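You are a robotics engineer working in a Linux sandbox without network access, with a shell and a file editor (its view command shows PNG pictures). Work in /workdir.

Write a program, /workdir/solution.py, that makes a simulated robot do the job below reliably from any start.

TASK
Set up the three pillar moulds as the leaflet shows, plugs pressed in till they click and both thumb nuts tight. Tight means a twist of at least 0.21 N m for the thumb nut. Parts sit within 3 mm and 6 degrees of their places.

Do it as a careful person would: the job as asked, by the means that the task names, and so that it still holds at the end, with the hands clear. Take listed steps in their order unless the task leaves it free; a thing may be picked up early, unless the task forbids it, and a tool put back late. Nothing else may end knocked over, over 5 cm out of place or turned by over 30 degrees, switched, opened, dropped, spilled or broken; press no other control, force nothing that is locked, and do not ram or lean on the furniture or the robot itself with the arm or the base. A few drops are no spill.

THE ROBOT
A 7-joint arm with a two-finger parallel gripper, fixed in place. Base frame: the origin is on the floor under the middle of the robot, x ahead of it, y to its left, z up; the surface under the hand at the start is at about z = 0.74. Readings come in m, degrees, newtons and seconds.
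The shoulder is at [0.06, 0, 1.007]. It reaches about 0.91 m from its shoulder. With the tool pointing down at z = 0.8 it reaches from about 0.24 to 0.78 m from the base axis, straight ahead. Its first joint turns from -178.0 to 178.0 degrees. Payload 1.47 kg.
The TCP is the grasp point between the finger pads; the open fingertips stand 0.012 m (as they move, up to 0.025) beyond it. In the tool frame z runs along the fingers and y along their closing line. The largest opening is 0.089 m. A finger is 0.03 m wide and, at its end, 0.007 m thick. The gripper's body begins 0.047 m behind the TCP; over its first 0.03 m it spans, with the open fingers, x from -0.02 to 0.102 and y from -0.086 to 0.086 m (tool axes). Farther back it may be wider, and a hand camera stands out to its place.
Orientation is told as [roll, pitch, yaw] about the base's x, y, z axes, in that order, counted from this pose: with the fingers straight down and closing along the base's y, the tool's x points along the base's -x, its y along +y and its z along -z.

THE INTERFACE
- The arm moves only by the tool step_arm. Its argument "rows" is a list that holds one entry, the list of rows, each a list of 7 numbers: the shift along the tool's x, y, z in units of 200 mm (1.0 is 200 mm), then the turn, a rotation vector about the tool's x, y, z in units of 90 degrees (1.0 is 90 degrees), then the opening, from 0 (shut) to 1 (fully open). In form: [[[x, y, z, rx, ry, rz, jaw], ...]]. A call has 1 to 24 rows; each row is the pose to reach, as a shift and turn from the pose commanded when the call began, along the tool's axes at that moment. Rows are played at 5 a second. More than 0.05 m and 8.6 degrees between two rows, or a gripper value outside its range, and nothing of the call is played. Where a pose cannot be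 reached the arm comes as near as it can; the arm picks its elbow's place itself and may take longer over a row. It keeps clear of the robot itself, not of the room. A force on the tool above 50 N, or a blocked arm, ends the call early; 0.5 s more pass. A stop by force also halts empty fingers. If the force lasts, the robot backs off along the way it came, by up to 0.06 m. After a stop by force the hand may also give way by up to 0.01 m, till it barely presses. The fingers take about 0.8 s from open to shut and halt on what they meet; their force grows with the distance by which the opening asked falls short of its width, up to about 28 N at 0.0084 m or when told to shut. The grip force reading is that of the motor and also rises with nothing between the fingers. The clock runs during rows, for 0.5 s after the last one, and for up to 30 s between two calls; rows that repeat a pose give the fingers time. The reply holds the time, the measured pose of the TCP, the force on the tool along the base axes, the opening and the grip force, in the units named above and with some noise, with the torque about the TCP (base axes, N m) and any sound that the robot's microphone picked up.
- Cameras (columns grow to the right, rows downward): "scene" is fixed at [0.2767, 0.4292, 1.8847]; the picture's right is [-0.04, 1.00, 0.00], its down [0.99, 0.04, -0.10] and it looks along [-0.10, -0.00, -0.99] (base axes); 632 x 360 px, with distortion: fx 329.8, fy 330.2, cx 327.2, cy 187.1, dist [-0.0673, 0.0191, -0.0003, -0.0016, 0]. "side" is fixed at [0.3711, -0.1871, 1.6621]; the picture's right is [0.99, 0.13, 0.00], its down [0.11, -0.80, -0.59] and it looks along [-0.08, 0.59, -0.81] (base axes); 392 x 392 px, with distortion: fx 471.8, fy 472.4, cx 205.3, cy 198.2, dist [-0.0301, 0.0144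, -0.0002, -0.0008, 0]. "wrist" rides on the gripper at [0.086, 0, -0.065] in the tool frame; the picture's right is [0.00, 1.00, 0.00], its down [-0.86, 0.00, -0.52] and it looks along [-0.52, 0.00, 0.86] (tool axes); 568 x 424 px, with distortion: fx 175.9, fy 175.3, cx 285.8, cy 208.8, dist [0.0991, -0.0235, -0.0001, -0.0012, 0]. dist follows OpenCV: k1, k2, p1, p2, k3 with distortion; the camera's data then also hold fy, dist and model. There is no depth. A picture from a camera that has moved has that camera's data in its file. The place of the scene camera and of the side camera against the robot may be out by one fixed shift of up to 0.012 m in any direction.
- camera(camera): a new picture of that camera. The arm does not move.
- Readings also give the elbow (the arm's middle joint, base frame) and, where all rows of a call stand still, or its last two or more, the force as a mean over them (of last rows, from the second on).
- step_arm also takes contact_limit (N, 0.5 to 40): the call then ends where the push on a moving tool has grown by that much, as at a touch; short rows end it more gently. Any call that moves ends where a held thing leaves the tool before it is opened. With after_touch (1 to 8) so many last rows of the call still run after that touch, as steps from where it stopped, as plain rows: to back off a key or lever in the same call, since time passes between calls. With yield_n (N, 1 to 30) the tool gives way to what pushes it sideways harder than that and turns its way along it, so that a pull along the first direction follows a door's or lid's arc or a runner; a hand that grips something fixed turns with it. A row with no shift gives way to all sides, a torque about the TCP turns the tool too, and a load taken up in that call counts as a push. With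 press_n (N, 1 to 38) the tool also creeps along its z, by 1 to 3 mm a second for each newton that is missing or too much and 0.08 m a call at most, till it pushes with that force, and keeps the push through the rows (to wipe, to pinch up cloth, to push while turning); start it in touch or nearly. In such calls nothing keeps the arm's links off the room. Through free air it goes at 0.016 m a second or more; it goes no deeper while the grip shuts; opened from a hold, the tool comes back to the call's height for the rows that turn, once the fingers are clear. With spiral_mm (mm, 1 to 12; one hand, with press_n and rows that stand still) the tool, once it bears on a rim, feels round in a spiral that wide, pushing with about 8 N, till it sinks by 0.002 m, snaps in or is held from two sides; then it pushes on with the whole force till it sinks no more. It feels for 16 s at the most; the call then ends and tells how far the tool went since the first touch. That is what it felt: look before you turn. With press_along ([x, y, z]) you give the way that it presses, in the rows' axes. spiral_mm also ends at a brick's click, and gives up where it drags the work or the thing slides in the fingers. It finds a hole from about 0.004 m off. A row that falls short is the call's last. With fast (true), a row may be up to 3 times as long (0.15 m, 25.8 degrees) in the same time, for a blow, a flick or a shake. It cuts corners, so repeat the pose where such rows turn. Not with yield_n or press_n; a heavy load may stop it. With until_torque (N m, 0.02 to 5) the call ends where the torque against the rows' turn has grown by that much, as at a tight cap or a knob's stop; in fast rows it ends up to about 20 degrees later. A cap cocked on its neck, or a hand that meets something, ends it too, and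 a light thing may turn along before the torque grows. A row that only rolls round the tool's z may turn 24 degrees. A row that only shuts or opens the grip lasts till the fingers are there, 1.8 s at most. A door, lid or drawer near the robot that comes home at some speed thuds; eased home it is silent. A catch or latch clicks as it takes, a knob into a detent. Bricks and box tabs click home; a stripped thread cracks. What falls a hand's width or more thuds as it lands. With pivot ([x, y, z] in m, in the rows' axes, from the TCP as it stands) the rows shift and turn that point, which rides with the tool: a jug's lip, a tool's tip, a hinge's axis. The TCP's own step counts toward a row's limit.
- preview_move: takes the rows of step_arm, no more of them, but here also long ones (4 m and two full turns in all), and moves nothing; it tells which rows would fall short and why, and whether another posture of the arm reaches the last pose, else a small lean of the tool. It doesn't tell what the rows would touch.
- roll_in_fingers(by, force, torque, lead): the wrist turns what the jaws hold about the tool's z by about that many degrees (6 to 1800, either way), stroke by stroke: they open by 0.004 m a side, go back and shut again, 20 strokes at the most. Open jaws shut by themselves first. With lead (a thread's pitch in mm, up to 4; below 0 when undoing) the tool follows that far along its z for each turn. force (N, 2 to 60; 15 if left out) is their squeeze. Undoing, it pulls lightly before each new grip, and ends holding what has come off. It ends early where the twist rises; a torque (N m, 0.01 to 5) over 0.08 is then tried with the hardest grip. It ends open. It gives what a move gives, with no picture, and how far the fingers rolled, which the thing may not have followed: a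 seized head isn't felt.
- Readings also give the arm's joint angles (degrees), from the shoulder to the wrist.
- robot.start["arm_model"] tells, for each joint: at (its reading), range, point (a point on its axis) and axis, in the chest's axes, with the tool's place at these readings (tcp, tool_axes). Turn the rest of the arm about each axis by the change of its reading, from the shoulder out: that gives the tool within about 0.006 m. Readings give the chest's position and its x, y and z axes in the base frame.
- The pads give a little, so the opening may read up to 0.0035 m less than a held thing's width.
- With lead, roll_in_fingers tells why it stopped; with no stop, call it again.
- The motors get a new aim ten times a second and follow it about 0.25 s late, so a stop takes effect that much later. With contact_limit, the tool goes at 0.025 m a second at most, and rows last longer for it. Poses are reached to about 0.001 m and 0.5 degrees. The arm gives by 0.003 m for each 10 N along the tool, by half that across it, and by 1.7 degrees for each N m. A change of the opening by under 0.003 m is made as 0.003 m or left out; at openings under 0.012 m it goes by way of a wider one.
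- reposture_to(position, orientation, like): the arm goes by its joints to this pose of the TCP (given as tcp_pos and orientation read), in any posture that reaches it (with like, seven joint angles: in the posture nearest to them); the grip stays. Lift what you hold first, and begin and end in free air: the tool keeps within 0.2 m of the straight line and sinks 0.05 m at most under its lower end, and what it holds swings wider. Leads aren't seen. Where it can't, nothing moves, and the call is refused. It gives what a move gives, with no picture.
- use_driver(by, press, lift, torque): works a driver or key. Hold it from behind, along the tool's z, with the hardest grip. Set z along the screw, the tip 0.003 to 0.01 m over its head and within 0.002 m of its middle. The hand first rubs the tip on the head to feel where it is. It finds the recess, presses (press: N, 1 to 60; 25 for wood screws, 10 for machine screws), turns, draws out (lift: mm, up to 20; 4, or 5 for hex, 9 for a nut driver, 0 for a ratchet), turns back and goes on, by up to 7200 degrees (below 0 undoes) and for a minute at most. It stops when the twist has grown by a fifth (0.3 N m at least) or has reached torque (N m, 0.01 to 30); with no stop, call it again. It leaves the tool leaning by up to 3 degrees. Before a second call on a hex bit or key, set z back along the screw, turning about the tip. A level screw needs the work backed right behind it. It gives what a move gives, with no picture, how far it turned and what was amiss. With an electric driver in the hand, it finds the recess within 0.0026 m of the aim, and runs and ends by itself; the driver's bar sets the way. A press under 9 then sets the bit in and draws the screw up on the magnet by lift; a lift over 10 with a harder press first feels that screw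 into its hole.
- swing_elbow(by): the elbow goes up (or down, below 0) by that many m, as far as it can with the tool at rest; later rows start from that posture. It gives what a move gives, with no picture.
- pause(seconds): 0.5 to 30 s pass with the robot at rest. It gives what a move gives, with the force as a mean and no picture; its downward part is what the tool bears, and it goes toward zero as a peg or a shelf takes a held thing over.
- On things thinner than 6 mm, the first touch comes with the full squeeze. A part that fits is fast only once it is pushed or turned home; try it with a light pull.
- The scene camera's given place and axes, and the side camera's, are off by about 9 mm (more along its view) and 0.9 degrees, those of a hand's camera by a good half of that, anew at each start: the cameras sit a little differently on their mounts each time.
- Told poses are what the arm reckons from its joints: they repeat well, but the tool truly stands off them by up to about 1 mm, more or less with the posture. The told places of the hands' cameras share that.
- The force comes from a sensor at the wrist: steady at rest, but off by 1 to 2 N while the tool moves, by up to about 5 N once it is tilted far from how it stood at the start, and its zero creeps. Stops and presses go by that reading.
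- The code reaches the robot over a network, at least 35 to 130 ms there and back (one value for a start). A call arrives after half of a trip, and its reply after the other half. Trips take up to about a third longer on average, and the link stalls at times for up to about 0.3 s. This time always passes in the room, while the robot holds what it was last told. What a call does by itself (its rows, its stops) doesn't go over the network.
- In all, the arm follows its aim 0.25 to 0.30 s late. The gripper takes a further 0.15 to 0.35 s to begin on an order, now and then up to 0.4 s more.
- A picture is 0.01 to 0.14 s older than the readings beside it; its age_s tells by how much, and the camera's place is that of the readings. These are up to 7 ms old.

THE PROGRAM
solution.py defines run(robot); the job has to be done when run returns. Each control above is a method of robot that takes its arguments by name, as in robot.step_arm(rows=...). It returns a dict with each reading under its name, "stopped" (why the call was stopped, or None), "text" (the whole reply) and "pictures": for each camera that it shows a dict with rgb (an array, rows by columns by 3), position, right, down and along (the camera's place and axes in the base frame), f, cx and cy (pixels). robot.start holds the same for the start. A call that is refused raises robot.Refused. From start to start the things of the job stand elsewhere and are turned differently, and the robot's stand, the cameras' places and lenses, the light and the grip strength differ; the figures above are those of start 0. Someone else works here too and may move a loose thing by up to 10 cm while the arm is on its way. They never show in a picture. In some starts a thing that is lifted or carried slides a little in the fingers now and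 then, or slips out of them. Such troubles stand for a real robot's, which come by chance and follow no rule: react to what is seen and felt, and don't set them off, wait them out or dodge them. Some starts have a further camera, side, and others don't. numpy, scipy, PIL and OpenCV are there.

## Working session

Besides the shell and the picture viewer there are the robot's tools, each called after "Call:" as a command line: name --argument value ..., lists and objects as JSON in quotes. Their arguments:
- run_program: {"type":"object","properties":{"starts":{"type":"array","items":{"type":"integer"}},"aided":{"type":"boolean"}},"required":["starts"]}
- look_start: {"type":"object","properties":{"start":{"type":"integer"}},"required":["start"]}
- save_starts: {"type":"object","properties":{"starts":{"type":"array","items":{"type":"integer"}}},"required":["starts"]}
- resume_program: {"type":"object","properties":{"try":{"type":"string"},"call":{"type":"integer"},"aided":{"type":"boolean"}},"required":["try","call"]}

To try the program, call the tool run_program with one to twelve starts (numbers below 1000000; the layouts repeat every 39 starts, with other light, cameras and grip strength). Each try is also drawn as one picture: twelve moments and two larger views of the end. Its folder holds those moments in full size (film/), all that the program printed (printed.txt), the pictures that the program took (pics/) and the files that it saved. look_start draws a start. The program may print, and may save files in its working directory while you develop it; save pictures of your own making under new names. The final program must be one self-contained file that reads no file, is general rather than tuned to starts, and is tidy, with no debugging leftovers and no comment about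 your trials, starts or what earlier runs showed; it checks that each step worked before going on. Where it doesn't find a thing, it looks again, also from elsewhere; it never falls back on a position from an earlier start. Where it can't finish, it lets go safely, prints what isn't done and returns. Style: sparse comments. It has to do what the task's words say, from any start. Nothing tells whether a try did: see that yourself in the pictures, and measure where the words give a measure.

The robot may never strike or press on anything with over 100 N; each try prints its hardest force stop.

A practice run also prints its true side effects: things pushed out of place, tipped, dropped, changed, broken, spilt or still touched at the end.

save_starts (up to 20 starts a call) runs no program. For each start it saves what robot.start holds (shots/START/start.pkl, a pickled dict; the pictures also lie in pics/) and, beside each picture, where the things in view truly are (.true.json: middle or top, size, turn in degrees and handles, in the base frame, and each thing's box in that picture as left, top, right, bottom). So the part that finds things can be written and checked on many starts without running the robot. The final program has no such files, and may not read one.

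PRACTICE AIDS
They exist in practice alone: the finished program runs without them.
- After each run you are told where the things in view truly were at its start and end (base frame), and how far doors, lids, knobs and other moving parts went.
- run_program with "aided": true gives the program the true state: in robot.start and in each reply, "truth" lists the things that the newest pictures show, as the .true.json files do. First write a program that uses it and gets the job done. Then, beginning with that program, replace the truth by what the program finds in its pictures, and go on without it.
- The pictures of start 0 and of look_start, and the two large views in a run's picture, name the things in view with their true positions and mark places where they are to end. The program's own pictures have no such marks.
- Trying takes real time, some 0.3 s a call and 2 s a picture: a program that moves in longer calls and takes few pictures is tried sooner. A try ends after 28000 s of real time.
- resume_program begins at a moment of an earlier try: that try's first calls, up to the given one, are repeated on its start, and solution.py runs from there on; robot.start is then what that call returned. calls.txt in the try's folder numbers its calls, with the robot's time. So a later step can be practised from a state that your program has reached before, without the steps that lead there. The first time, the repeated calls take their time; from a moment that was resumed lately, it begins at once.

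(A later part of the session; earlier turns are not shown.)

View /workdir/v/w0.png

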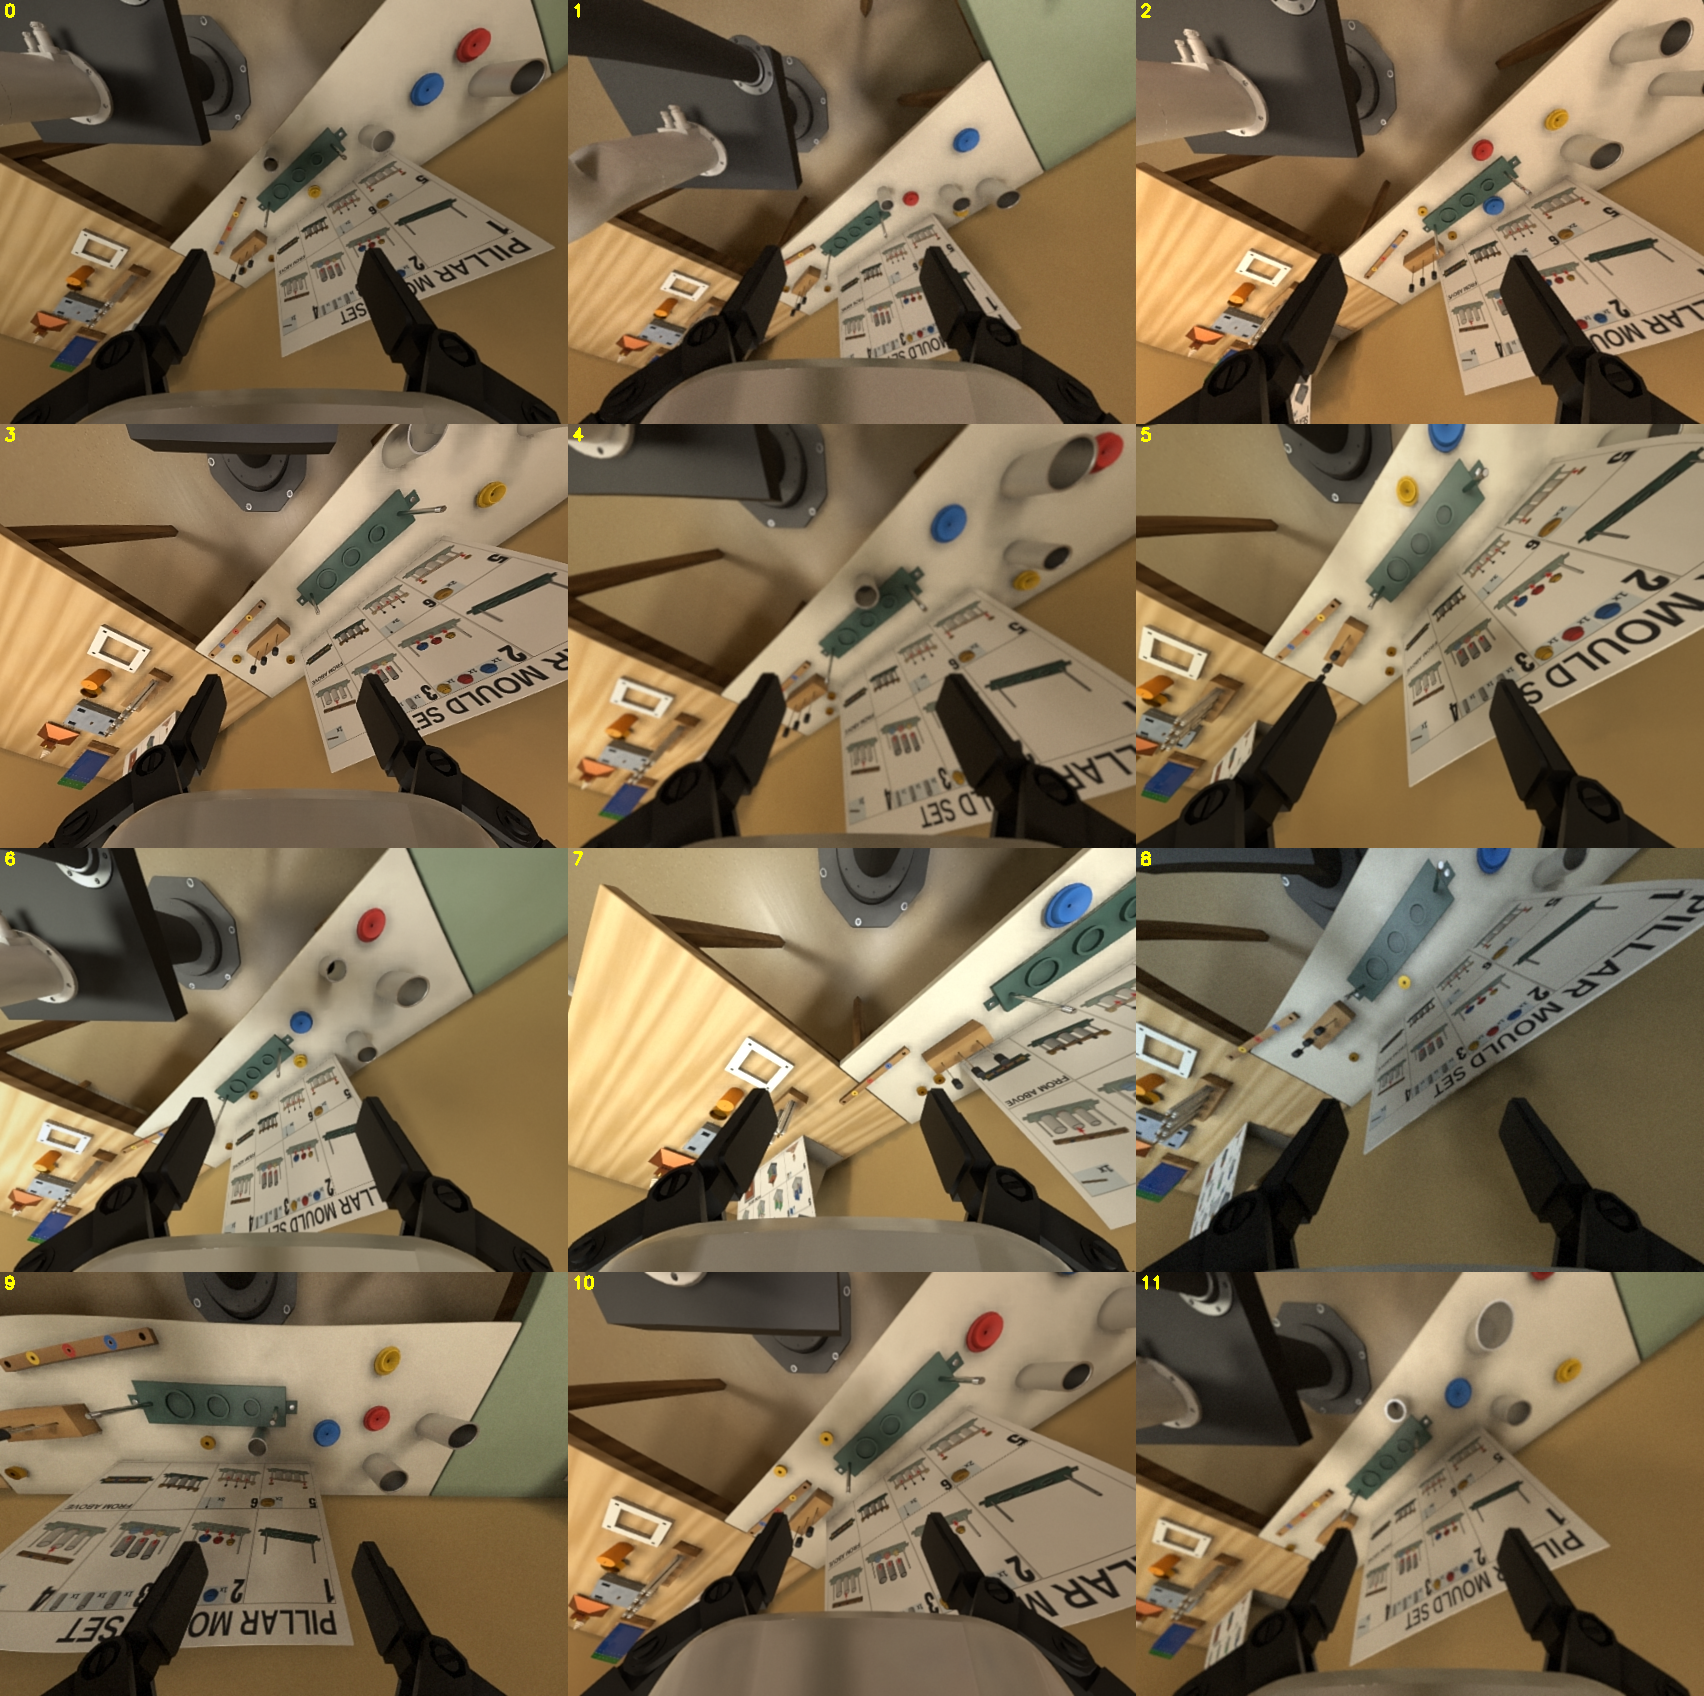

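View /workdir/v/s0.png

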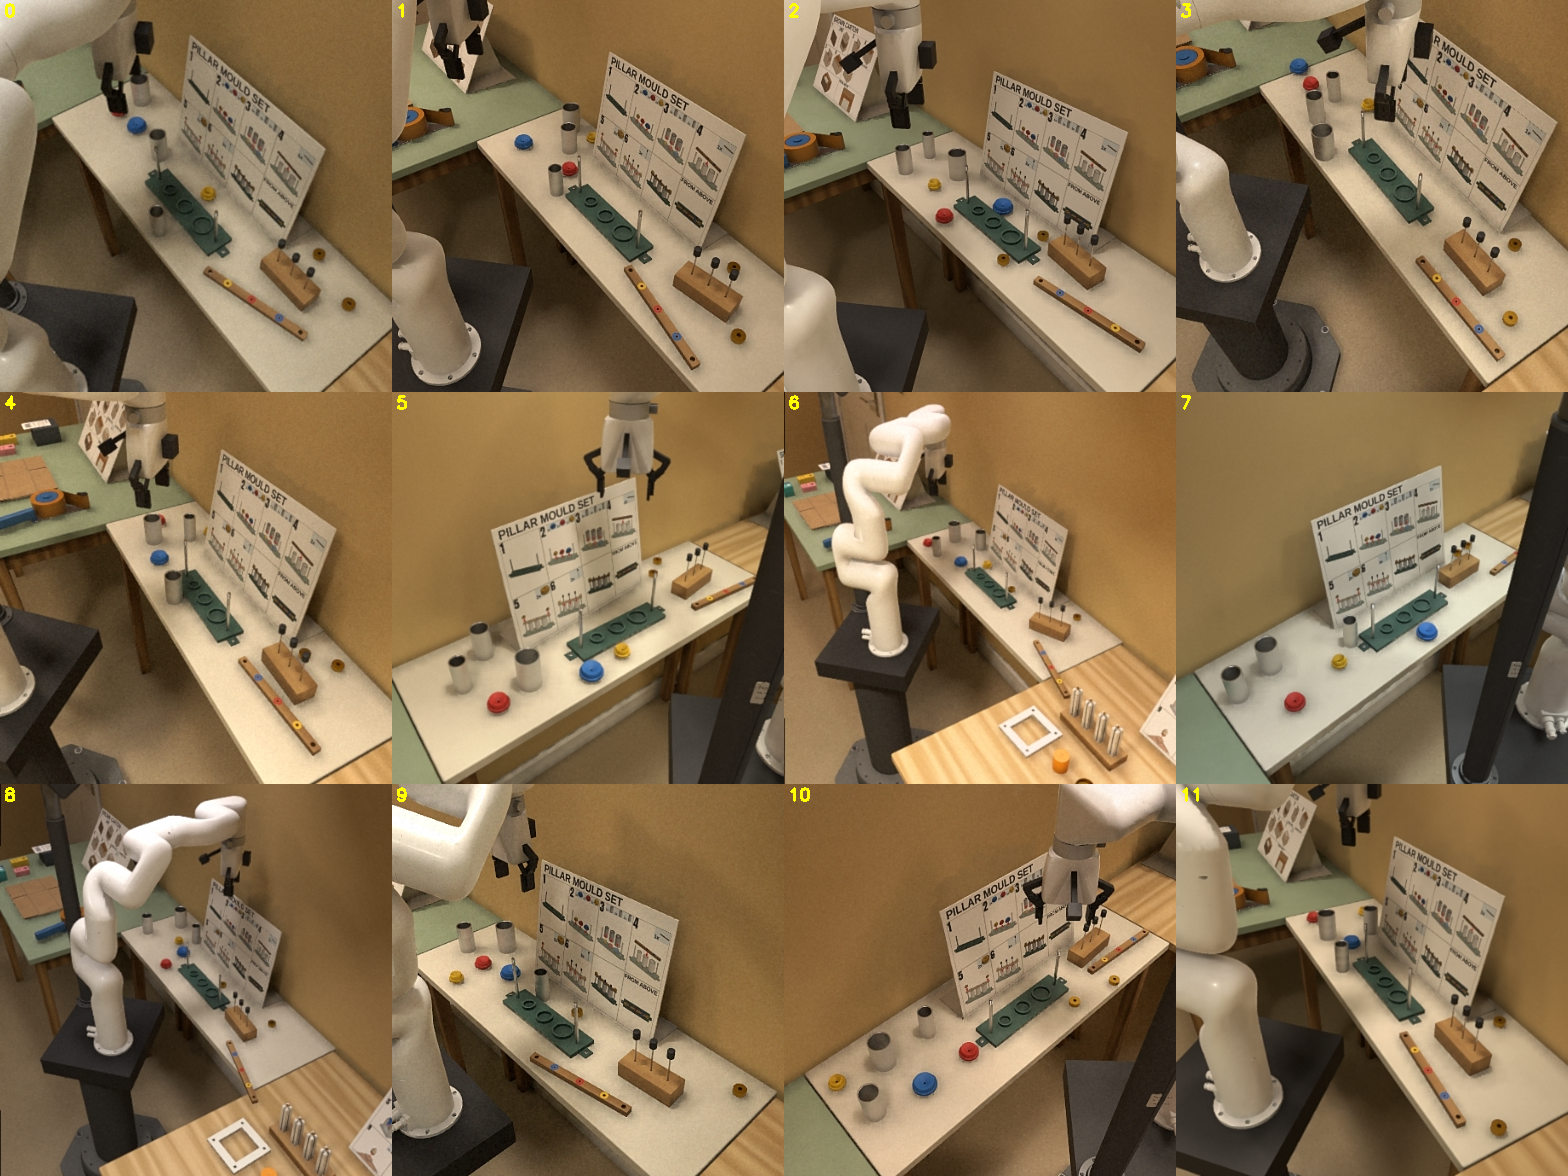

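View /workdir/v/c0.png

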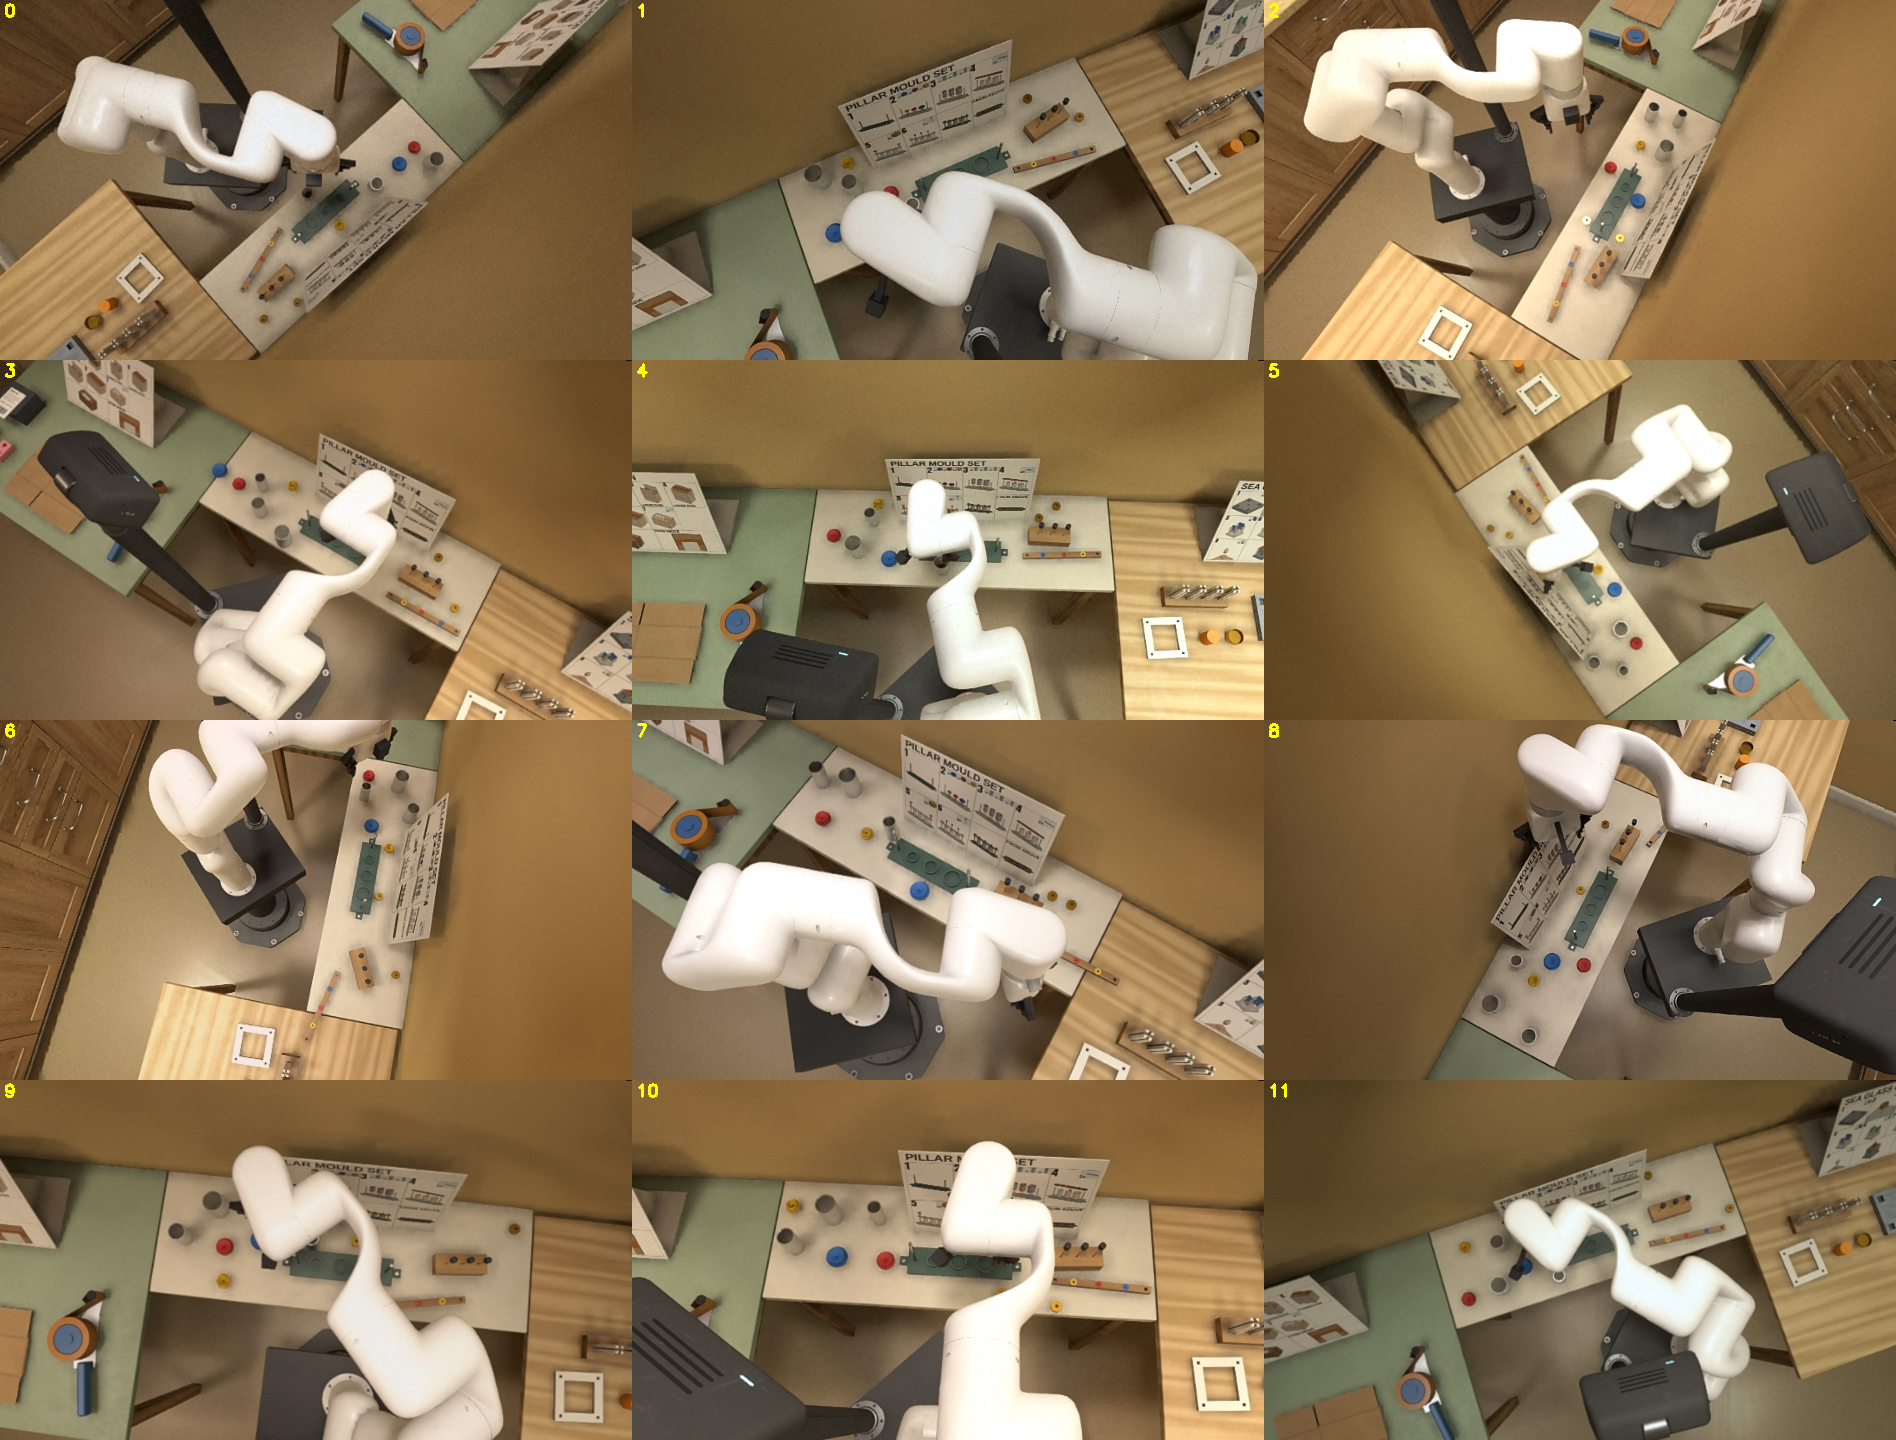

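Call:
look_start --start 9

```text
time_s: 0.0
tcp_pos: [0.4242, 0.1763, 1.053]
orientation: [-0.1, 0.0, 0.0]
contact_force: [0.0, 0.0, 0.0]
wrist_torque: [0.0, 0.0, 0.0]
grip_width: 0.0888
gripper_force: 0.2
joint angles: [84.6, -23.8, -48.6, 117.1, -18.0, 79.7, -138.2]
elbow: [0.0913, -0.0902, 1.2891]
chest position: [-0.0002, -0.0001, 1.007]
chest axes: [[1.0, 0.0004, 0.0], [-0.0004, 1.0, 0.0], [0.0, 0.0, 1.0]]
pictures: runs/003_start9/pics/000_scene.png, runs/003_start9/pics/000_wrist.png, runs/003_start9/pics/000_side.png
```

View /workdir/runs/003_start9/pics/000_wrist.png

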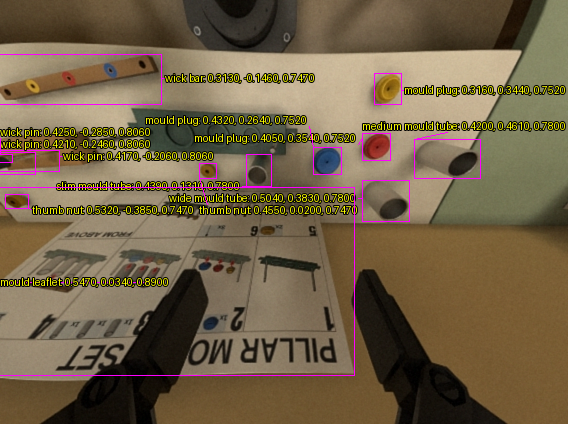

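```bash
cd /workdir; cat > ls2.py <<'E'
import pickle,json,glob,sys
import numpy as np
def truth(s):
    T={}
    out=[]
    for f in glob.glob(f'shots/{s}/pics/*.true.json'):
        for t in json.load(open(f))['things']:
            T[(t['name'],tuple(t['centre']))]=t
    return list(T.values())
if __name__=='__main__':
  for s in range(40):
    d=pickle.load(open(f'shots/{s}/start.pkl','rb'))
    w=d['pictures']['wrist']
    am=d['arm_model']
    from scipy.spatial.transform import Rotation as R
    Rt=R.from_euler('xyz',d['orientation'],degrees=True).as_matrix()@np.diag([-1,1,-1])
    p=Rt.T@(w['position']-d['tcp_pos'])
    print(s,'cam',np.round(p,4),np.round(Rt.T@w['along'],3),np.round(Rt.T@w['right'],3),w['cx'],w['cy'],w['fy'],w['dist'][:2], 'chest',d['chest position'], 'sh', am['point'][0])
  names=set()
  for s in range(40):
    for t in truth(s): names.add((t['name'],tuple(t['size']),tuple(t.get('foot_top_z',[])),tuple(t.keys())))
  for n in sorted(names): print(n)
E
python3 ls2.py
```

```text
0 cam [ 0.0862  0.0017 -0.0656] [-0.518 -0.001  0.856] [0.    1.    0.001] 285.8 208.8 175.3 [ 0.0991 -0.0235] chest [-0.0001, 0.0, 1.0071] sh [0.06, 0.0, 0.0]
1 cam [ 0.0866  0.0014 -0.066 ] [-0.516  0.001  0.856] [ 0.  1. -0.] 285.8 208.8 175.3 [ 0.0991 -0.0235] chest [-0.0001, 0.0, 1.0069] sh [0.06, 0.0, 0.0]
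2 cam [ 0.0863  0.0017 -0.066 ] [-0.516 -0.001  0.856] [0.001 1.    0.001] 285.8 208.8 175.3 [ 0.0991 -0.0235] chest [-0.0, -0.0, 1.0068] sh [0.06, 0.0, 0.0]
3 cam [ 0.0865  0.0016 -0.0657] [-0.516 -0.     0.856] [0.001 1.    0.001] 285.8 208.8 175.3 [ 0.0991 -0.0235] chest [0.0001, 0.0001, 1.0069] sh [0.06, 0.0, 0.0]
4 cam [ 0.0866  0.0017 -0.0658] [-0.516 -0.001  0.857] [-0.001  1.     0.001] 285.8 208.8 175.3 [ 0.0991 -0.0235] chest [0.0001, -0.0, 1.0071] sh [0.06, 0.0, 0.0]
5 cam [ 0.0864  0.0016 -0.0659] [-0.516 -0.001  0.857] [-0.001  1.     0.   ] 285.8 208.8 175.3 [ 0.0991 -0.0235] chest [-0.0001, -0.0001, 1.0071] sh [0.06, 0.0, 0.0]
6 cam [ 0.0865  0.0015 -0.0656] [-0.516  0.001  0.856] [ 0.001  1.    -0.   ] 285.8 208.8 175.3 [ 0.0991 -0.0235] chest [0.0, 0.0001, 1.007] sh [0.06, 0.0, 0.0]
7 cam [ 0.0867  0.0013 -0.066 ] [-0.517 -0.     0.856] [0. 1. 0.] 285.8 208.8 175.3 [ 0.0991 -0.0235] chest [-0.0001, -0.0001, 1.007] sh [0.06, 0.0, 0.0]
8 cam [ 0.0865  0.0015 -0.0658] [-0.519  0.001  0.855] [-0.     1.    -0.001] 285.8 208.8 175.3 [ 0.0991 -0.0235] chest [-0.0001, 0.0, 1.0069] sh [0.06, 0.0, 0.0]
9 cam [ 0.0865  0.0013 -0.066 ] [-0.516 -0.     0.857] [0.001 1.    0.001] 285.8 208.8 175.3 [ 0.0991 -0.0235] chest [-0.0002, -0.0001, 1.007] sh [0.06, 0.0, 0.0]
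10 cam [ 0.0864  0.0015 -0.066 ] [-0.516 -0.     0.857] [-0.  1.  0.] 285.8 208.8 175.3 [ 0.0991 -0.0235] chest [0.0001, -0.0001, 1.0069] sh [0.06, 0.0, 0.0]
11 cam [ 0.0865  0.0015 -0.066 ] [-0.518  0.001  0.855] [ 0.     1.    -0.001] 285.8 208.8 175.3 [ 0.0991 -0.0235] chest [-0.0, 0.0, 1.0069] sh [0.06, 0.0, 0.0]
12 cam [ 0.0858  0.0014 -0.065 ] [-0.517 -0.     0.856] [-0.002  1.    -0.   ] 285.8 208.8 175.3 [ 0.0991 -0.0235] chest [-0.0001, -0.0001, 1.0071] sh [0.06, 0.0, 0.0]
13 cam [ 0.0866  0.0016 -0.0658] [-0.516 -0.     0.856] [0.001 1.    0.001] 285.8 208.8 175.3 [ 0.0991 -0.0235] chest [-0.0001, -0.0001, 1.0068] sh [0.06, 0.0, 0.0]
14 cam [ 0.0867  0.0015 -0.066 ] [-0.519  0.     0.855] [ 0.  1. -0.] 285.8 208.8 175.3 [ 0.0991 -0.0235] chest [0.0001, 0.0001, 1.007] sh [0.06, 0.0, 0.0]
15 cam [ 0.0864  0.0015 -0.0658] [-0.517 -0.     0.856] [0.001 1.    0.001] 285.8 208.8 175.3 [ 0.0991 -0.0235] chest [0.0001, 0.0, 1.007] sh [0.06, 0.0, 0.0]
16 cam [ 0.0867  0.0017 -0.0657] [-0.518  0.     0.855] [-0.001  1.    -0.001] 285.8 208.8 175.3 [ 0.0991 -0.0235] chest [0.0001, -0.0, 1.0072] sh [0.06, 0.0, 0.0]
17 cam [ 0.0864  0.0016 -0.0659] [-0.517  0.     0.856] [0.001 1.    0.   ] 285.8 208.8 175.3 [ 0.0991 -0.0235] chest [0.0002, 0.0002, 1.007] sh [0.06, 0.0, 0.0]
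18 cam [ 0.0866  0.0015 -0.066 ] [-0.518 -0.001  0.855] [-0.001  1.     0.   ] 285.8 208.8 175.3 [ 0.0991 -0.0235] chest [0.0001, -0.0, 1.0071] sh [0.06, 0.0, 0.0]
19 cam [ 0.0864  0.0013 -0.066 ] [-0.518 -0.001  0.855] [0.001 1.    0.002] 285.8 208.8 175.3 [ 0.0991 -0.0235] chest [-0.0, -0.0, 1.007] sh [0.06, 0.0, 0.0]
20 cam [ 0.0868  0.0015 -0.0656] [-0.518 -0.001  0.855] [0.    1.    0.002] 285.8 208.8 175.3 [ 0.0991 -0.0235] chest [0.0001, 0.0001, 1.0068] sh [0.06, 0.0, 0.0]
21 cam [ 0.0866  0.0015 -0.0657] [-0.517  0.     0.856] [0.002 1.    0.   ] 285.8 208.8 175.3 [ 0.0991 -0.0235] chest [0.0001, 0.0001, 1.0069] sh [0.06, 0.0, 0.0]
22 cam [ 0.0863  0.0015 -0.0658] [-0.518  0.001  0.855] [ 0.     1.    -0.001] 285.8 208.8 175.3 [ 0.0991 -0.0235] chest [0.0002, 0.0001, 1.007] sh [0.06, 0.0, 0.0]
23 cam [ 0.0864  0.0013 -0.0659] [-0.518  0.     0.855] [0.001 1.    0.   ] 285.8 208.8 175.3 [ 0.0991 -0.0235] chest [-0.0, -0.0002, 1.0068] sh [0.06, 0.0, 0.0]
24 cam [ 0.0866  0.0013 -0.0658] [-0.517  0.002  0.856] [ 0.     1.    -0.003] 285.8 208.8 175.3 [ 0.0991 -0.0235] chest [-0.0, -0.0001, 1.0069] sh [0.06, 0.0, 0.0]
25 cam [ 0.0869  0.0018 -0.0658] [-0.517 -0.001  0.856] [-0.001  1.     0.   ] 285.8 208.8 175.3 [ 0.0991 -0.0235] chest [0.0001, 0.0, 1.007] sh [0.06, 0.0, 0.0]
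26 cam [ 0.0865  0.0015 -0.0658] [-0.517  0.001  0.856] [ 0.     1.    -0.001] 285.8 208.8 175.3 [ 0.0991 -0.0235] chest [0.0, 0.0001, 1.007] sh [0.06, 0.0, 0.0]
27 cam [ 0.0865  0.0015 -0.0661] [-0.517 -0.001  0.856] [-0.001  1.     0.   ] 285.8 208.8 175.3 [ 0.0991 -0.0235] chest [-0.0001, 0.0002, 1.0069] sh [0.06, 0.0, 0.0]
28 cam [ 0.0867  0.0017 -0.0657] [-0.517  0.     0.856] [-0.002  1.    -0.001] 285.8 208.8 175.3 [ 0.0991 -0.0235] chest [-0.0, -0.0001, 1.007] sh [0.06, 0.0, 0.0]
29 cam [ 0.0868  0.0016 -0.0659] [-0.516  0.     0.857] [ 0.  1. -0.] 285.8 208.8 175.3 [ 0.0991 -0.0235] chest [-0.0002, -0.0, 1.007] sh [0.06, 0.0, 0.0]
30 cam [ 0.0866  0.0015 -0.0657] [-0.516  0.001  0.856] [-0.001  1.    -0.002] 285.8 208.8 175.3 [ 0.0991 -0.0235] chest [-0.0001, 0.0001, 1.0071] sh [0.06, 0.0, 0.0]
31 cam [ 0.0863  0.0016 -0.0659] [-0.516 -0.001  0.857] [0.    1.    0.001] 285.8 208.8 175.3 [ 0.0991 -0.0235] chest [0.0002, 0.0002, 1.0069] sh [0.06, 0.0, 0.0]
32 cam [ 0.0864  0.0013 -0.0662] [-0.515  0.001  0.857] [ 0.001  1.    -0.001] 285.8 208.8 175.3 [ 0.0991 -0.0235] chest [0.0001, 0.0001, 1.0069] sh [0.06, 0.0, 0.0]
33 cam [ 0.0863  0.0016 -0.0658] [-0.516 -0.002  0.857] [-0.001  1.     0.002] 285.8 208.8 175.3 [ 0.0991 -0.0235] chest [-0.0001, -0.0001, 1.007] sh [0.06, 0.0, 0.0]
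34 cam [ 0.0868  0.0015 -0.0658] [-0.516  0.     0.856] [ 0.  1. -0.] 285.8 208.8 175.3 [ 0.0991 -0.0235] chest [-0.0, 0.0001, 1.007] sh [0.06, 0.0, 0.0]
35 cam [ 0.0867  0.0017 -0.066 ] [-0.517  0.001  0.856] [ 0.001  1.    -0.001] 285.8 208.8 175.3 [ 0.0991 -0.0235] chest [0.0002, 0.0, 1.0071] sh [0.06, 0.0, 0.0]
36 cam [ 0.087   0.0017 -0.0661] [-0.517  0.002  0.856] [-0.     1.    -0.002] 285.8 208.8 175.3 [ 0.0991 -0.0235] chest [-0.0001, -0.0, 1.0069] sh [0.06, 0.0, 0.0]
37 cam [ 0.0868  0.0014 -0.0657] [-0.517  0.001  0.856] [ 0.002  1.    -0.   ] 285.8 208.8 175.3 [ 0.0991 -0.0235] chest [0.0002, 0.0001, 1.0071] sh [0.06, 0.0, 0.0]
38 cam [ 0.0867  0.0016 -0.0657] [-0.517  0.     0.856] [ 0.001  1.    -0.   ] 285.8 208.8 175.3 [ 0.0991 -0.0235] chest [-0.0001, -0.0002, 1.0071] sh [0.06, 0.0, 0.0]
39 cam [ 0.0866  0.0018 -0.0658] [-0.517 -0.002  0.856] [-0.002  1.     0.002] 285.8 208.8 175.3 [ 0.0991 -0.0235] chest [0.0001, -0.0002, 1.007] sh [0.06, 0.0, 0.0]
('corner post', (0.02, 0.02, 0.124), (0.748, 0.872), ('name', 'centre', 'size', 'yaw', 'tilt', 'foot_top_z', 'box'))
('medium mould tube', (0.044, 0.044, 0.08), (0.74, 0.82), ('name', 'centre', 'size', 'yaw', 'tilt', 'foot_top_z'))
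('medium mould tube', (0.044, 0.044, 0.08), (0.74, 0.82), ('name', 'centre', 'size', 'yaw', 'tilt', 'foot_top_z', 'box'))
('mould leaflet', (0.42, 0.095, 0.3), (0.74, 1.04), ('name', 'centre', 'size', 'yaw', 'tilt', 'foot_top_z', 'box'))
('mould plug', (0.038, 0.038, 0.025), (0.74, 0.765), ('name', 'centre', 'size', 'yaw', 'tilt', 'foot_top_z', 'box'))
('mould plug', (0.046, 0.046, 0.025), (0.74, 0.765), ('name', 'centre', 'size', 'yaw', 'tilt', 'foot_top_z', 'box'))
('mould plug', (0.054, 0.054, 0.025), (0.74, 0.765), ('name', 'centre', 'size', 'yaw', 'tilt', 'foot_top_z', 'box'))
('pin block', (0.13, 0.05, 0.04), (0.74, 0.78), ('name', 'centre', 'size', 'yaw', 'tilt', 'foot_top_z', 'box'))
('slim mould tube', (0.036, 0.036, 0.08), (0.74, 0.82), ('name', 'centre', 'size', 'yaw', 'tilt', 'foot_top_z', 'box'))
('thumb nut', (0.028, 0.028, 0.015), (0.74, 0.755), ('name', 'centre', 'size', 'yaw', 'tilt', 'foot_top_z'))
('thumb nut', (0.028, 0.028, 0.015), (0.74, 0.755), ('name', 'centre', 'size', 'yaw', 'tilt', 'foot_top_z', 'box'))
('top frame', (0.122, 0.122, 0.012), (0.74, 0.752), ('name', 'centre', 'size', 'yaw', 'tilt', 'foot_top_z', 'box'))
('wick bar', (0.25, 0.018, 0.014), (0.74, 0.754), ('name', 'centre', 'size', 'yaw', 'tilt', 'foot_top_z', 'box'))
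('wick pin', (0.015, 0.015, 0.116), (0.748, 0.865), ('name', 'centre', 'size', 'yaw', 'tilt', 'foot_top_z'))
('wick pin', (0.015, 0.015, 0.116), (0.748, 0.865), ('name', 'centre', 'size', 'yaw', 'tilt', 'foot_top_z', 'box'))
('wide mould tube', (0.052, 0.052, 0.08), (0.74, 0.82), ('name', 'centre', 'size', 'yaw', 'tilt', 'foot_top_z', 'box'))
```

```bash
cd /workdir; python3 -c "
from ls2 import *
for t in truth(9): print(t)
"
cat > arm0.py <<'E'
import numpy as np, pickle, os
from scipy.spatial.transform import Rotation as Rot
FLIP=np.diag([-1.,1.,-1.])
def rpy(r,p,y): return Rot.from_euler('xyz',[r,p,y],degrees=True).as_matrix()@FLIP
class Arm:
    def __init__(s,robot):
        s.r=robot; s.last=robot.start
        s.p,s.R=s.meas(); s.jaw=min(1.0,s.last['grip_width']/0.0888); s.n=0; s.log=[]
    def meas(s):
        return np.array(s.last['tcp_pos'],float), rpy(*s.last['orientation'])
    def show(s,tag=''):
        l=s.last
        print(tag,'t',l['time_s'],'p',l['tcp_pos'],'o',l['orientation'],'F',l['contact_force'],'T',l['wrist_torque'],'w',l['grip_width'],'gf',l['gripper_force'],'stop',l['stopped'], {k:v for k,v in l.items() if k not in ('time_s','tcp_pos','orientation','contact_force','wrist_torque','grip_width','gripper_force','stopped','text','pictures','truth','chest position','chest axes','elbow','arm_model')})
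    def go(s,p=None,R=None,jaw=None,step=0.045,ang=8,hold=0,**kw):
        p=s.p if p is None else np.array(p,float); R=s.R if R is None else R
        jaw=s.jaw if jaw is None else jaw
        d=p-s.p; w=Rot.from_matrix(s.R.T@R).as_rotvec()
        n=max(1,int(np.ceil(max(np.linalg.norm(d)/step,np.degrees(np.linalg.norm(w))/ang))))
        p0,R0=s.p.copy(),s.R.copy()
        poses=[(p0+d*k/n,R0@Rot.from_rotvec(w*k/n).as_matrix()) for k in range(1,n+1)]
        poses+=[poses[-1]]*hold
        while poses:
            ch,poses=poses[:24],poses[24:]
            rows=[list(s.R.T@(q-s.p)/0.2)+list(Rot.from_matrix(s.R.T@Q).as_rotvec()/(np.pi/2))+[jaw] for q,Q in ch]
            s.last=s.r.step_arm(rows=[[[float(x) for x in r] for r in rows]],**kw)
            s.p,s.R=ch[-1]; s.jaw=jaw
            if s.last['stopped'] or 'press_n' in kw:
                s.p,s.R=s.meas(); break
        return s.last
    def pic(s,cam='wrist',tag=''):
        o=s.r.camera(camera=cam)
        s.log.append((tag,cam,{k:v for k,v in o.items()}))
        return o['pictures'][cam]
    def save(s,name):
        pickle.dump(s.log,open(name,'wb'))
E
cat > exp1.py <<'E'
def run(robot):
    print(os.getcwd())
    a=Arm(robot)
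    a.go([0.36,0.03,1.05]); a.show(); print(a.last['text']); print(a.last['pictures'].keys())
    a.go([0.38,0.03,0.95],rpy(0,-42,0)); a.show(); a.pic()
    for z,x in ((0.93,0.50),(0.82,0.47)):
        ys=(0.19,0.09,-0.02,-0.12)
        for y in (ys if z>0.9 else ys[::-1]):
            if z<0.9: z=0.90; x=0.49; R=rpy(0,-10,0)
            else: R=rpy(0,-42,0)
            a.go([x,y,z],R); a.show(); a.pic()
            if z==0.90: z=0.82
    a.go([0.38,0.03,0.95],rpy(0,0,0)); a.show(); print(a.pic().keys())
    a.pic('scene'); a.pic('side')
    a.save('exp1.pkl')
E
cat arm0.py exp1.py > solution.py
```

```text
{'name': 'slim mould tube', 'centre': [0.439, 0.131, 0.78], 'size': [0.036, 0.036, 0.08], 'yaw': 58.0, 'tilt': 0, 'foot_top_z': [0.74, 0.82], 'box': [306, 157, 319, 171]}
{'name': 'wick pin', 'centre': [0.417, -0.206, 0.806], 'size': [0.015, 0.015, 0.116], 'yaw': 96.0, 'tilt': 1, 'foot_top_z': [0.748, 0.865], 'box': [445, 176, 458, 185]}
{'name': 'medium mould tube', 'centre': [0.42, 0.461, 0.78], 'size': [0.044, 0.044, 0.08], 'yaw': 111.0, 'tilt': 0, 'foot_top_z': [0.74, 0.82], 'box': [167, 142, 195, 166]}
{'name': 'wick pin', 'centre': [0.421, -0.246, 0.806], 'size': [0.015, 0.015, 0.116], 'yaw': 96.0, 'tilt': 1, 'foot_top_z': [0.748, 0.865], 'box': [460, 177, 475, 185]}
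{'name': 'wide mould tube', 'centre': [0.504, 0.383, 0.78], 'size': [0.052, 0.052, 0.08], 'yaw': -176.0, 'tilt': 0, 'foot_top_z': [0.74, 0.82], 'box': [202, 110, 230, 139]}
{'name': 'wick pin', 'centre': [0.425, -0.285, 0.806], 'size': [0.015, 0.015, 0.116], 'yaw': 96.0, 'tilt': 1, 'foot_top_z': [0.748, 0.865], 'box': [477, 177, 493, 185]}
{'name': 'wick bar', 'centre': [0.313, -0.146, 0.747], 'size': [0.25, 0.018, 0.014], 'yaw': 101.0, 'tilt': 0, 'foot_top_z': [0.74, 0.754], 'box': [395, 216, 465, 229]}
{'name': 'mould plug', 'centre': [0.316, 0.344, 0.752], 'size': [0.038, 0.038, 0.025], 'yaw': 145.0, 'tilt': 0, 'foot_top_z': [0.74, 0.765], 'box': [216, 194, 231, 209]}
{'name': 'mould plug', 'centre': [0.405, 0.354, 0.752], 'size': [0.046, 0.046, 0.025], 'yaw': 112.0, 'tilt': 0, 'foot_top_z': [0.74, 0.765], 'box': [216, 158, 234, 176]}
{'name': 'mould plug', 'centre': [0.432, 0.264, 0.752], 'size': [0.054, 0.054, 0.025], 'yaw': -51.0, 'tilt': 0, 'foot_top_z': [0.74, 0.765], 'box': [250, 153, 261, 171]}
{'name': 'thumb nut', 'centre': [0.455, 0.02, 0.747], 'size': [0.028, 0.028, 0.015], 'yaw': 71.0, 'tilt': 0, 'foot_top_z': [0.74, 0.755], 'box': [351, 156, 359, 167]}
{'name': 'thumb nut', 'centre': [0.532, -0.385, 0.747], 'size': [0.028, 0.028, 0.015], 'yaw': 98.0, 'tilt': 0, 'foot_top_z': [0.74, 0.755], 'box': [508, 143, 521, 155]}
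{'name': 'mould leaflet', 'centre': [0.547, 0.034, 0.89], 'size': [0.42, 0.095, 0.3], 'yaw': -89.0, 'tilt': 0, 'foot_top_z': [0.74, 1.04], 'box': [282, 77, 468, 153]}
```

Call:
run_program --starts '[9]' --aided true

```text
start 9: the program ran to its end; ended at 20 s after 23 calls; force stops 0; side effects: none; picture: runs/004_start9/film.png
truly, at the start (base frame, m): slim mould tube middle [0.439, 0.131, 0.78], turned 58.0 degrees; wick pin middle [0.417, -0.206, 0.806], turned 96.0 degrees; medium mould tube middle [0.42, 0.461, 0.78], turned 111.0 degrees; wick pin middle [0.421, -0.246, 0.806], turned 96.0 degrees; wide mould tube middle [0.504, 0.383, 0.78], turned -176.0 degrees; wick pin middle [0.425, -0.285, 0.806], turned 96.0 degrees; wick bar middle [0.313, -0.146, 0.747], turned 101.0 degrees; mould plug middle [0.316, 0.344, 0.752], turned 145.0 degrees; mould plug middle [0.405, 0.354, 0.752], turned 112.0 degrees; mould plug middle [0.432, 0.264, 0.752], turned -51.0 degrees; thumb nut middle [0.455, 0.02, 0.747], turned 71.0 degrees; thumb nut middle [0.532, -0.385, 0.747], turned 98.0 degrees; mould leaflet middle [0.547, 0.034, 0.89], turned -89.0 degrees
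truly, at the end (base frame, m): slim mould tube middle [0.439, 0.131, 0.78], turned 58.0 degrees; wick pin middle [0.417, -0.206, 0.806], turned 96.0 degrees; medium mould tube middle [0.42, 0.461, 0.78], turned 111.0 degrees; wick pin middle [0.421, -0.246, 0.806], turned 96.0 degrees; wide mould tube middle [0.504, 0.383, 0.78], turned -176.0 degrees; wick pin middle [0.425, -0.285, 0.806], turned 96.0 degrees; wick bar middle [0.313, -0.146, 0.747], turned 101.0 degrees; mould plug middle [0.316, 0.344, 0.752], turned 145.0 degrees; mould plug middle [0.405, 0.354, 0.752], turned 112.0 degrees; mould plug middle [0.432, 0.264, 0.752], turned -51.0 degrees; thumb nut middle [0.455, 0.02, 0.747], turned 71.0 degrees; thumb nut middle [0.532, -0.385, 0.747], turned 98.0 degrees; mould leaflet middle [0.547, 0.034, 0.89], turned -89.0 degrees; pin block middle [0.422, -0.245, 0.76], turned -84.0 degrees
88 gf 0.2 stop None {'joint angles': [42.6, -76.2, -44.2, 175.9, -77.6, 49.8, -124.7], "joints allow a turn about the tool's z of": [330.0, -50.0]}
 t 5.7 p [0.5004, 0.1889, 0.9294] o [0.2, -42.0, -0.2] F [0.1, 0.0, 0.0] T [-0.01, 0.02, -0.01] w 0.0888 gf 0.1 stop None {'joint angles': [82.7, -17.5, -56.6, 144.2, -84.9, 29.1, -85.0], "joints allow a turn about the tool's z of": [260.0, -90.0]}
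 t 7.8 p [0.5008, 0.0902, 0.9294] o [0.2, -42.0, -0.2] F [-0.1, -0.1, 0.3] T [0.0, 0.03, -0.01] w 0.0888 gf 0.0 stop None {'joint angles': [70.6, -31.7, -60.6, 150.9, -93.4, 29.0, -95.6], "joints allow a turn about the tool's z of": [270.0, -80.0]}
 t 9.0 p [0.4999, -0.0202, 0.9298] o [0.3, -42.0, -0.2] F [0.2, 0.0, 0.1] T [-0.02, 0.04, -0.03] w 0.0888 gf 0.0 stop None {'joint angles': [57.3, -41.1, -68.8, 152.8, -94.4, 23.7, -115.7], "joints allow a turn about the tool's z of": [290.0, -60.0]}
 t 10.2 p [0.5, -0.1194, 0.9298] o [0.4, -42.0, -0.2] F [0.1, -0.1, 0.5] T [0.01, 0.09, -0.01] w 0.0888 gf 0.0 stop None {'joint angles': [51.3, -46.6, -78.7, 149.5, -87.0, 20.4, -139.2], "joints allow a turn about the tool's z of": [360.0, -30.0]}
 t 12.7 p [0.4893, -0.1213, 0.8992] o [-0.1, -9.7, 0.0] F [0.0, 0.2, 0.3] T [-0.05, 0.02, -0.01] w 0.0888 gf 0.0 stop None {'joint angles': [70.1, -42.0, -80.2, 133.8, -50.8, 55.2, -160.1], "joints allow a turn about the tool's z of": [360.0, -20.0]}
 t 14.7 p [0.4907, -0.0215, 0.9003] o [-0.1, -9.8, 0.1] F [-0.1, -0.1, -0.1] T [0.01, -0.01, -0.01] w 0.0888 gf 0.1 stop None {'joint angles': [77.2, -36.7, -75.6, 137.4, -47.5, 52.2, -148.3], "joints allow a turn about the tool's z of": [350.0, -40.0]}
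 t 15.9 p [0.4903, 0.0897, 0.9] o [-0.3, -9.8, 0.0] F [-0.1, 0.0, 0.2] T [0.02, -0.03, -0.01] w 0.0888 gf 0.1 stop None {'joint angles': [92.2, -28.6, -76.0, 136.2, -42.2, 49.1, -136.6], "joints allow a turn about the tool's z of": [330.0, -50.0]}
 t 17.3 p [0.4896, 0.1896, 0.9002] o [-0.2, -9.8, 0.1] F [0.0, 0.4, 0.0] T [-0.05, 0.0, -0.01] w 0.0888 gf 0.1 stop None {'joint angles': [115.6, -20.0, -87.3, 130.4, -34.7, 46.8, -129.8], "joints allow a turn about the tool's z of": [320.0, -60.0]}
 t 19.7 p [0.38, 0.0297, 0.9502] o [0.1, -0.2, 0.1] F [0.0, 0.1, -0.1] T [-0.02, 0.0, 0.0] w 0.0888 gf 0.1 stop None {'joint angles': [69.8, -51.3, -52.7, 143.7, -39.6, 76.9, -139.2], "joints allow a turn about the tool's z of": [360.0, -60.0]}
dict_keys(['position', 'right', 'down', 'along', 'f', 'cx', 'cy', 'fy', 'dist', 'model', 'age_s', 'rgb'])
```

```bash
cd /workdir; ls runs/004_start9 runs/004_start9/*/; head -c 2500 runs/004_start9/printed.txt; cat runs/004_start9/calls.txt
```

```text
runs/004_start9:
calls.txt
exp1.pkl
film
film.png
pics
printed.txt
solution.py

runs/004_start9/film/:
00_0s.png
01_0s.png
02_6s.png
03_6s.png
04_13s.png
05_13s.png
06_20s.png
07_20s.png
08_20s.png
09_20s.png
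10_20s.png
11_20s.png

runs/004_start9/pics/:
000_scene.json
000_scene.png
000_side.json
000_side.png
000_wrist.json
000_wrist.png
003_wrist.json
003_wrist.png
006_wrist.json
006_wrist.png
008_wrist.json
008_wrist.png
010_wrist.json
010_wrist.png
012_wrist.json
012_wrist.png
015_wrist.json
015_wrist.png
017_wrist.json
017_wrist.png
019_wrist.json
019_wrist.png
021_wrist.json
021_wrist.png
024_wrist.json
024_wrist.png
025_scene.json
025_scene.png
026_side.json
026_side.png
/workdir/runs/004_start9
 t 1.5 p [0.3598, 0.0294, 1.0502] o [0.0, 0.0, 0.0] F [0.2, 0.0, -0.1] T [0.0, 0.04, -0.01] w 0.0888 gf 0.0 stop None {'joint angles': [66.9, -51.5, -39.6, 132.4, -30.0, 91.4, -141.3], "joints allow a turn about the tool's z of": [360.0, -90.0]}
time_s: 1.5
tcp_pos: [0.3598, 0.0294, 1.0502]
orientation: [0.0, 0.0, 0.0]
contact_force: [0.2, 0.0, -0.1]
wrist_torque: [0.0, 0.04, -0.01]
grip_width: 0.0888
gripper_force: 0.0
joint angles: [66.9, -51.5, -39.6, 132.4, -30.0, 91.4, -141.3]
elbow: [0.01, -0.2011, 1.2209]
joints allow a turn about the tool's z of: [360.0, -90.0]
chest position: [-0.0003, -0.0001, 1.007]
chest axes: [[1.0, -0.0001, 0.0], [0.0001, 1.0, 0.0], [0.0, 0.0, 1.0]]
dict_keys([])
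 t 3.3 p [0.3805, 0.0293, 0.9498] o [0.2, -42.0, -0.2] F [-0.2, 0.1, 0.3] T [-0.01, 0.01, -0.03] w 0.0888 gf 0.2 stop None {'joint angles': [42.6, -76.2, -44.2, 175.9, -77.6, 49.8, -124.7], "joints allow a turn about the tool's z of": [330.0, -50.0]}
 t 5.7 p [0.5004, 0.1889, 0.9294] o [0.2, -42.0, -0.2] F [0.1, 0.0, 0.0] T [-0.01, 0.02, -0.01] w 0.0888 gf 0.1 stop None {'joint angles': [82.7, -17.5, -56.6, 144.2, -84.9, 29.1, -85.0], "joints allow a turn about the tool's z of": [260.0, -90.0]}
 t 7.8 p [0.5008, 0.0902, 0.9294] o [0.2, -42.0, -0.2] F [-0.1, -0.1, 0.3] T [0.0, 0.03, -0.01] w 0.0888 gf 0.0 stop None {'joint angles': [70.6, -31.7, -60.6, 150.9, -93.4, 29.0, -95.6], "joints allow a turn about the tool's z of": [270.0, -80.0]}
 t 9.0 p [0.4999, -0.0202, 0.9298] o [0.3, -42.0, -0.2] F [0.2, 0.0, 0.1] T [-0.02, 0.04, -0.03] w 0.0888 gf 0.0 stop None {'joint angles': [57.3, -41.1, -68.8, 152.8, -94.4, 23.7, -115.7], "joints allow a turn about the tool's z of": [290.0, -60.0]}
 t 10.2 p [0.5, -0.1194, 0.9298] o [0.4, -42.0, -0.2] F [0.1, -0.1, 0.5] T [0.01, 0.09, -0.01] w 0.0888 gf 0.0 stop None {'joint angles': [51.3, -46.6, -78.7, 149.5, -87.0, 20.4, -139.2], "joints allow a turn about the tool's z of": [360.0, -30.0]}
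 t 12.7 p [0.4893, -0.1213, 0.8992] o [-0.1, -9.7, 0.0] F [0.0, 0.2, 0.3] T [-0.05, 0.02, -0.01] w 0.0888 gf 0.0 stop None {'joint angles': [70.1, -42.0, -80.2, 133.8, -50.8, 55.2, -160.1], "joints allow a turn about the tool's z of": [360.0, -20.0]}
 t 14.7 p [0.4907, -0.0215, 0.9003] o [-0.1, -9.8, 0.1] F [-0.1, -0.1, -0.1] T [0.01, -0.01, -0.01] w 0.0888 gf 0.1 stop None {'joint angles': [77.2, -36.7, -75.6, 137.4, -47.5, 52.2, -148.3], "joints allow a turn about the tool's z of": [350.0, -40.0]}
 t 15.9 p [0.4903,1 1.5 s step_arm
2 3.3 s step_arm
3 3.4 s camera
4 5.7 s step_arm
5 5.8 s camera
6 7.8 s step_arm
7 7.8 s camera
8 9.0 s step_arm
9 9.1 s camera
10 10.2 s step_arm
11 10.3 s camera
12 12.7 s step_arm
13 12.7 s camera
14 14.7 s step_arm
15 14.8 s camera
16 15.9 s step_arm
17 16.0 s camera
18 17.3 s step_arm
19 17.4 s camera
20 19.7 s step_arm
21 19.8 s camera
22 19.9 s camera
23 19.9 s camera
```

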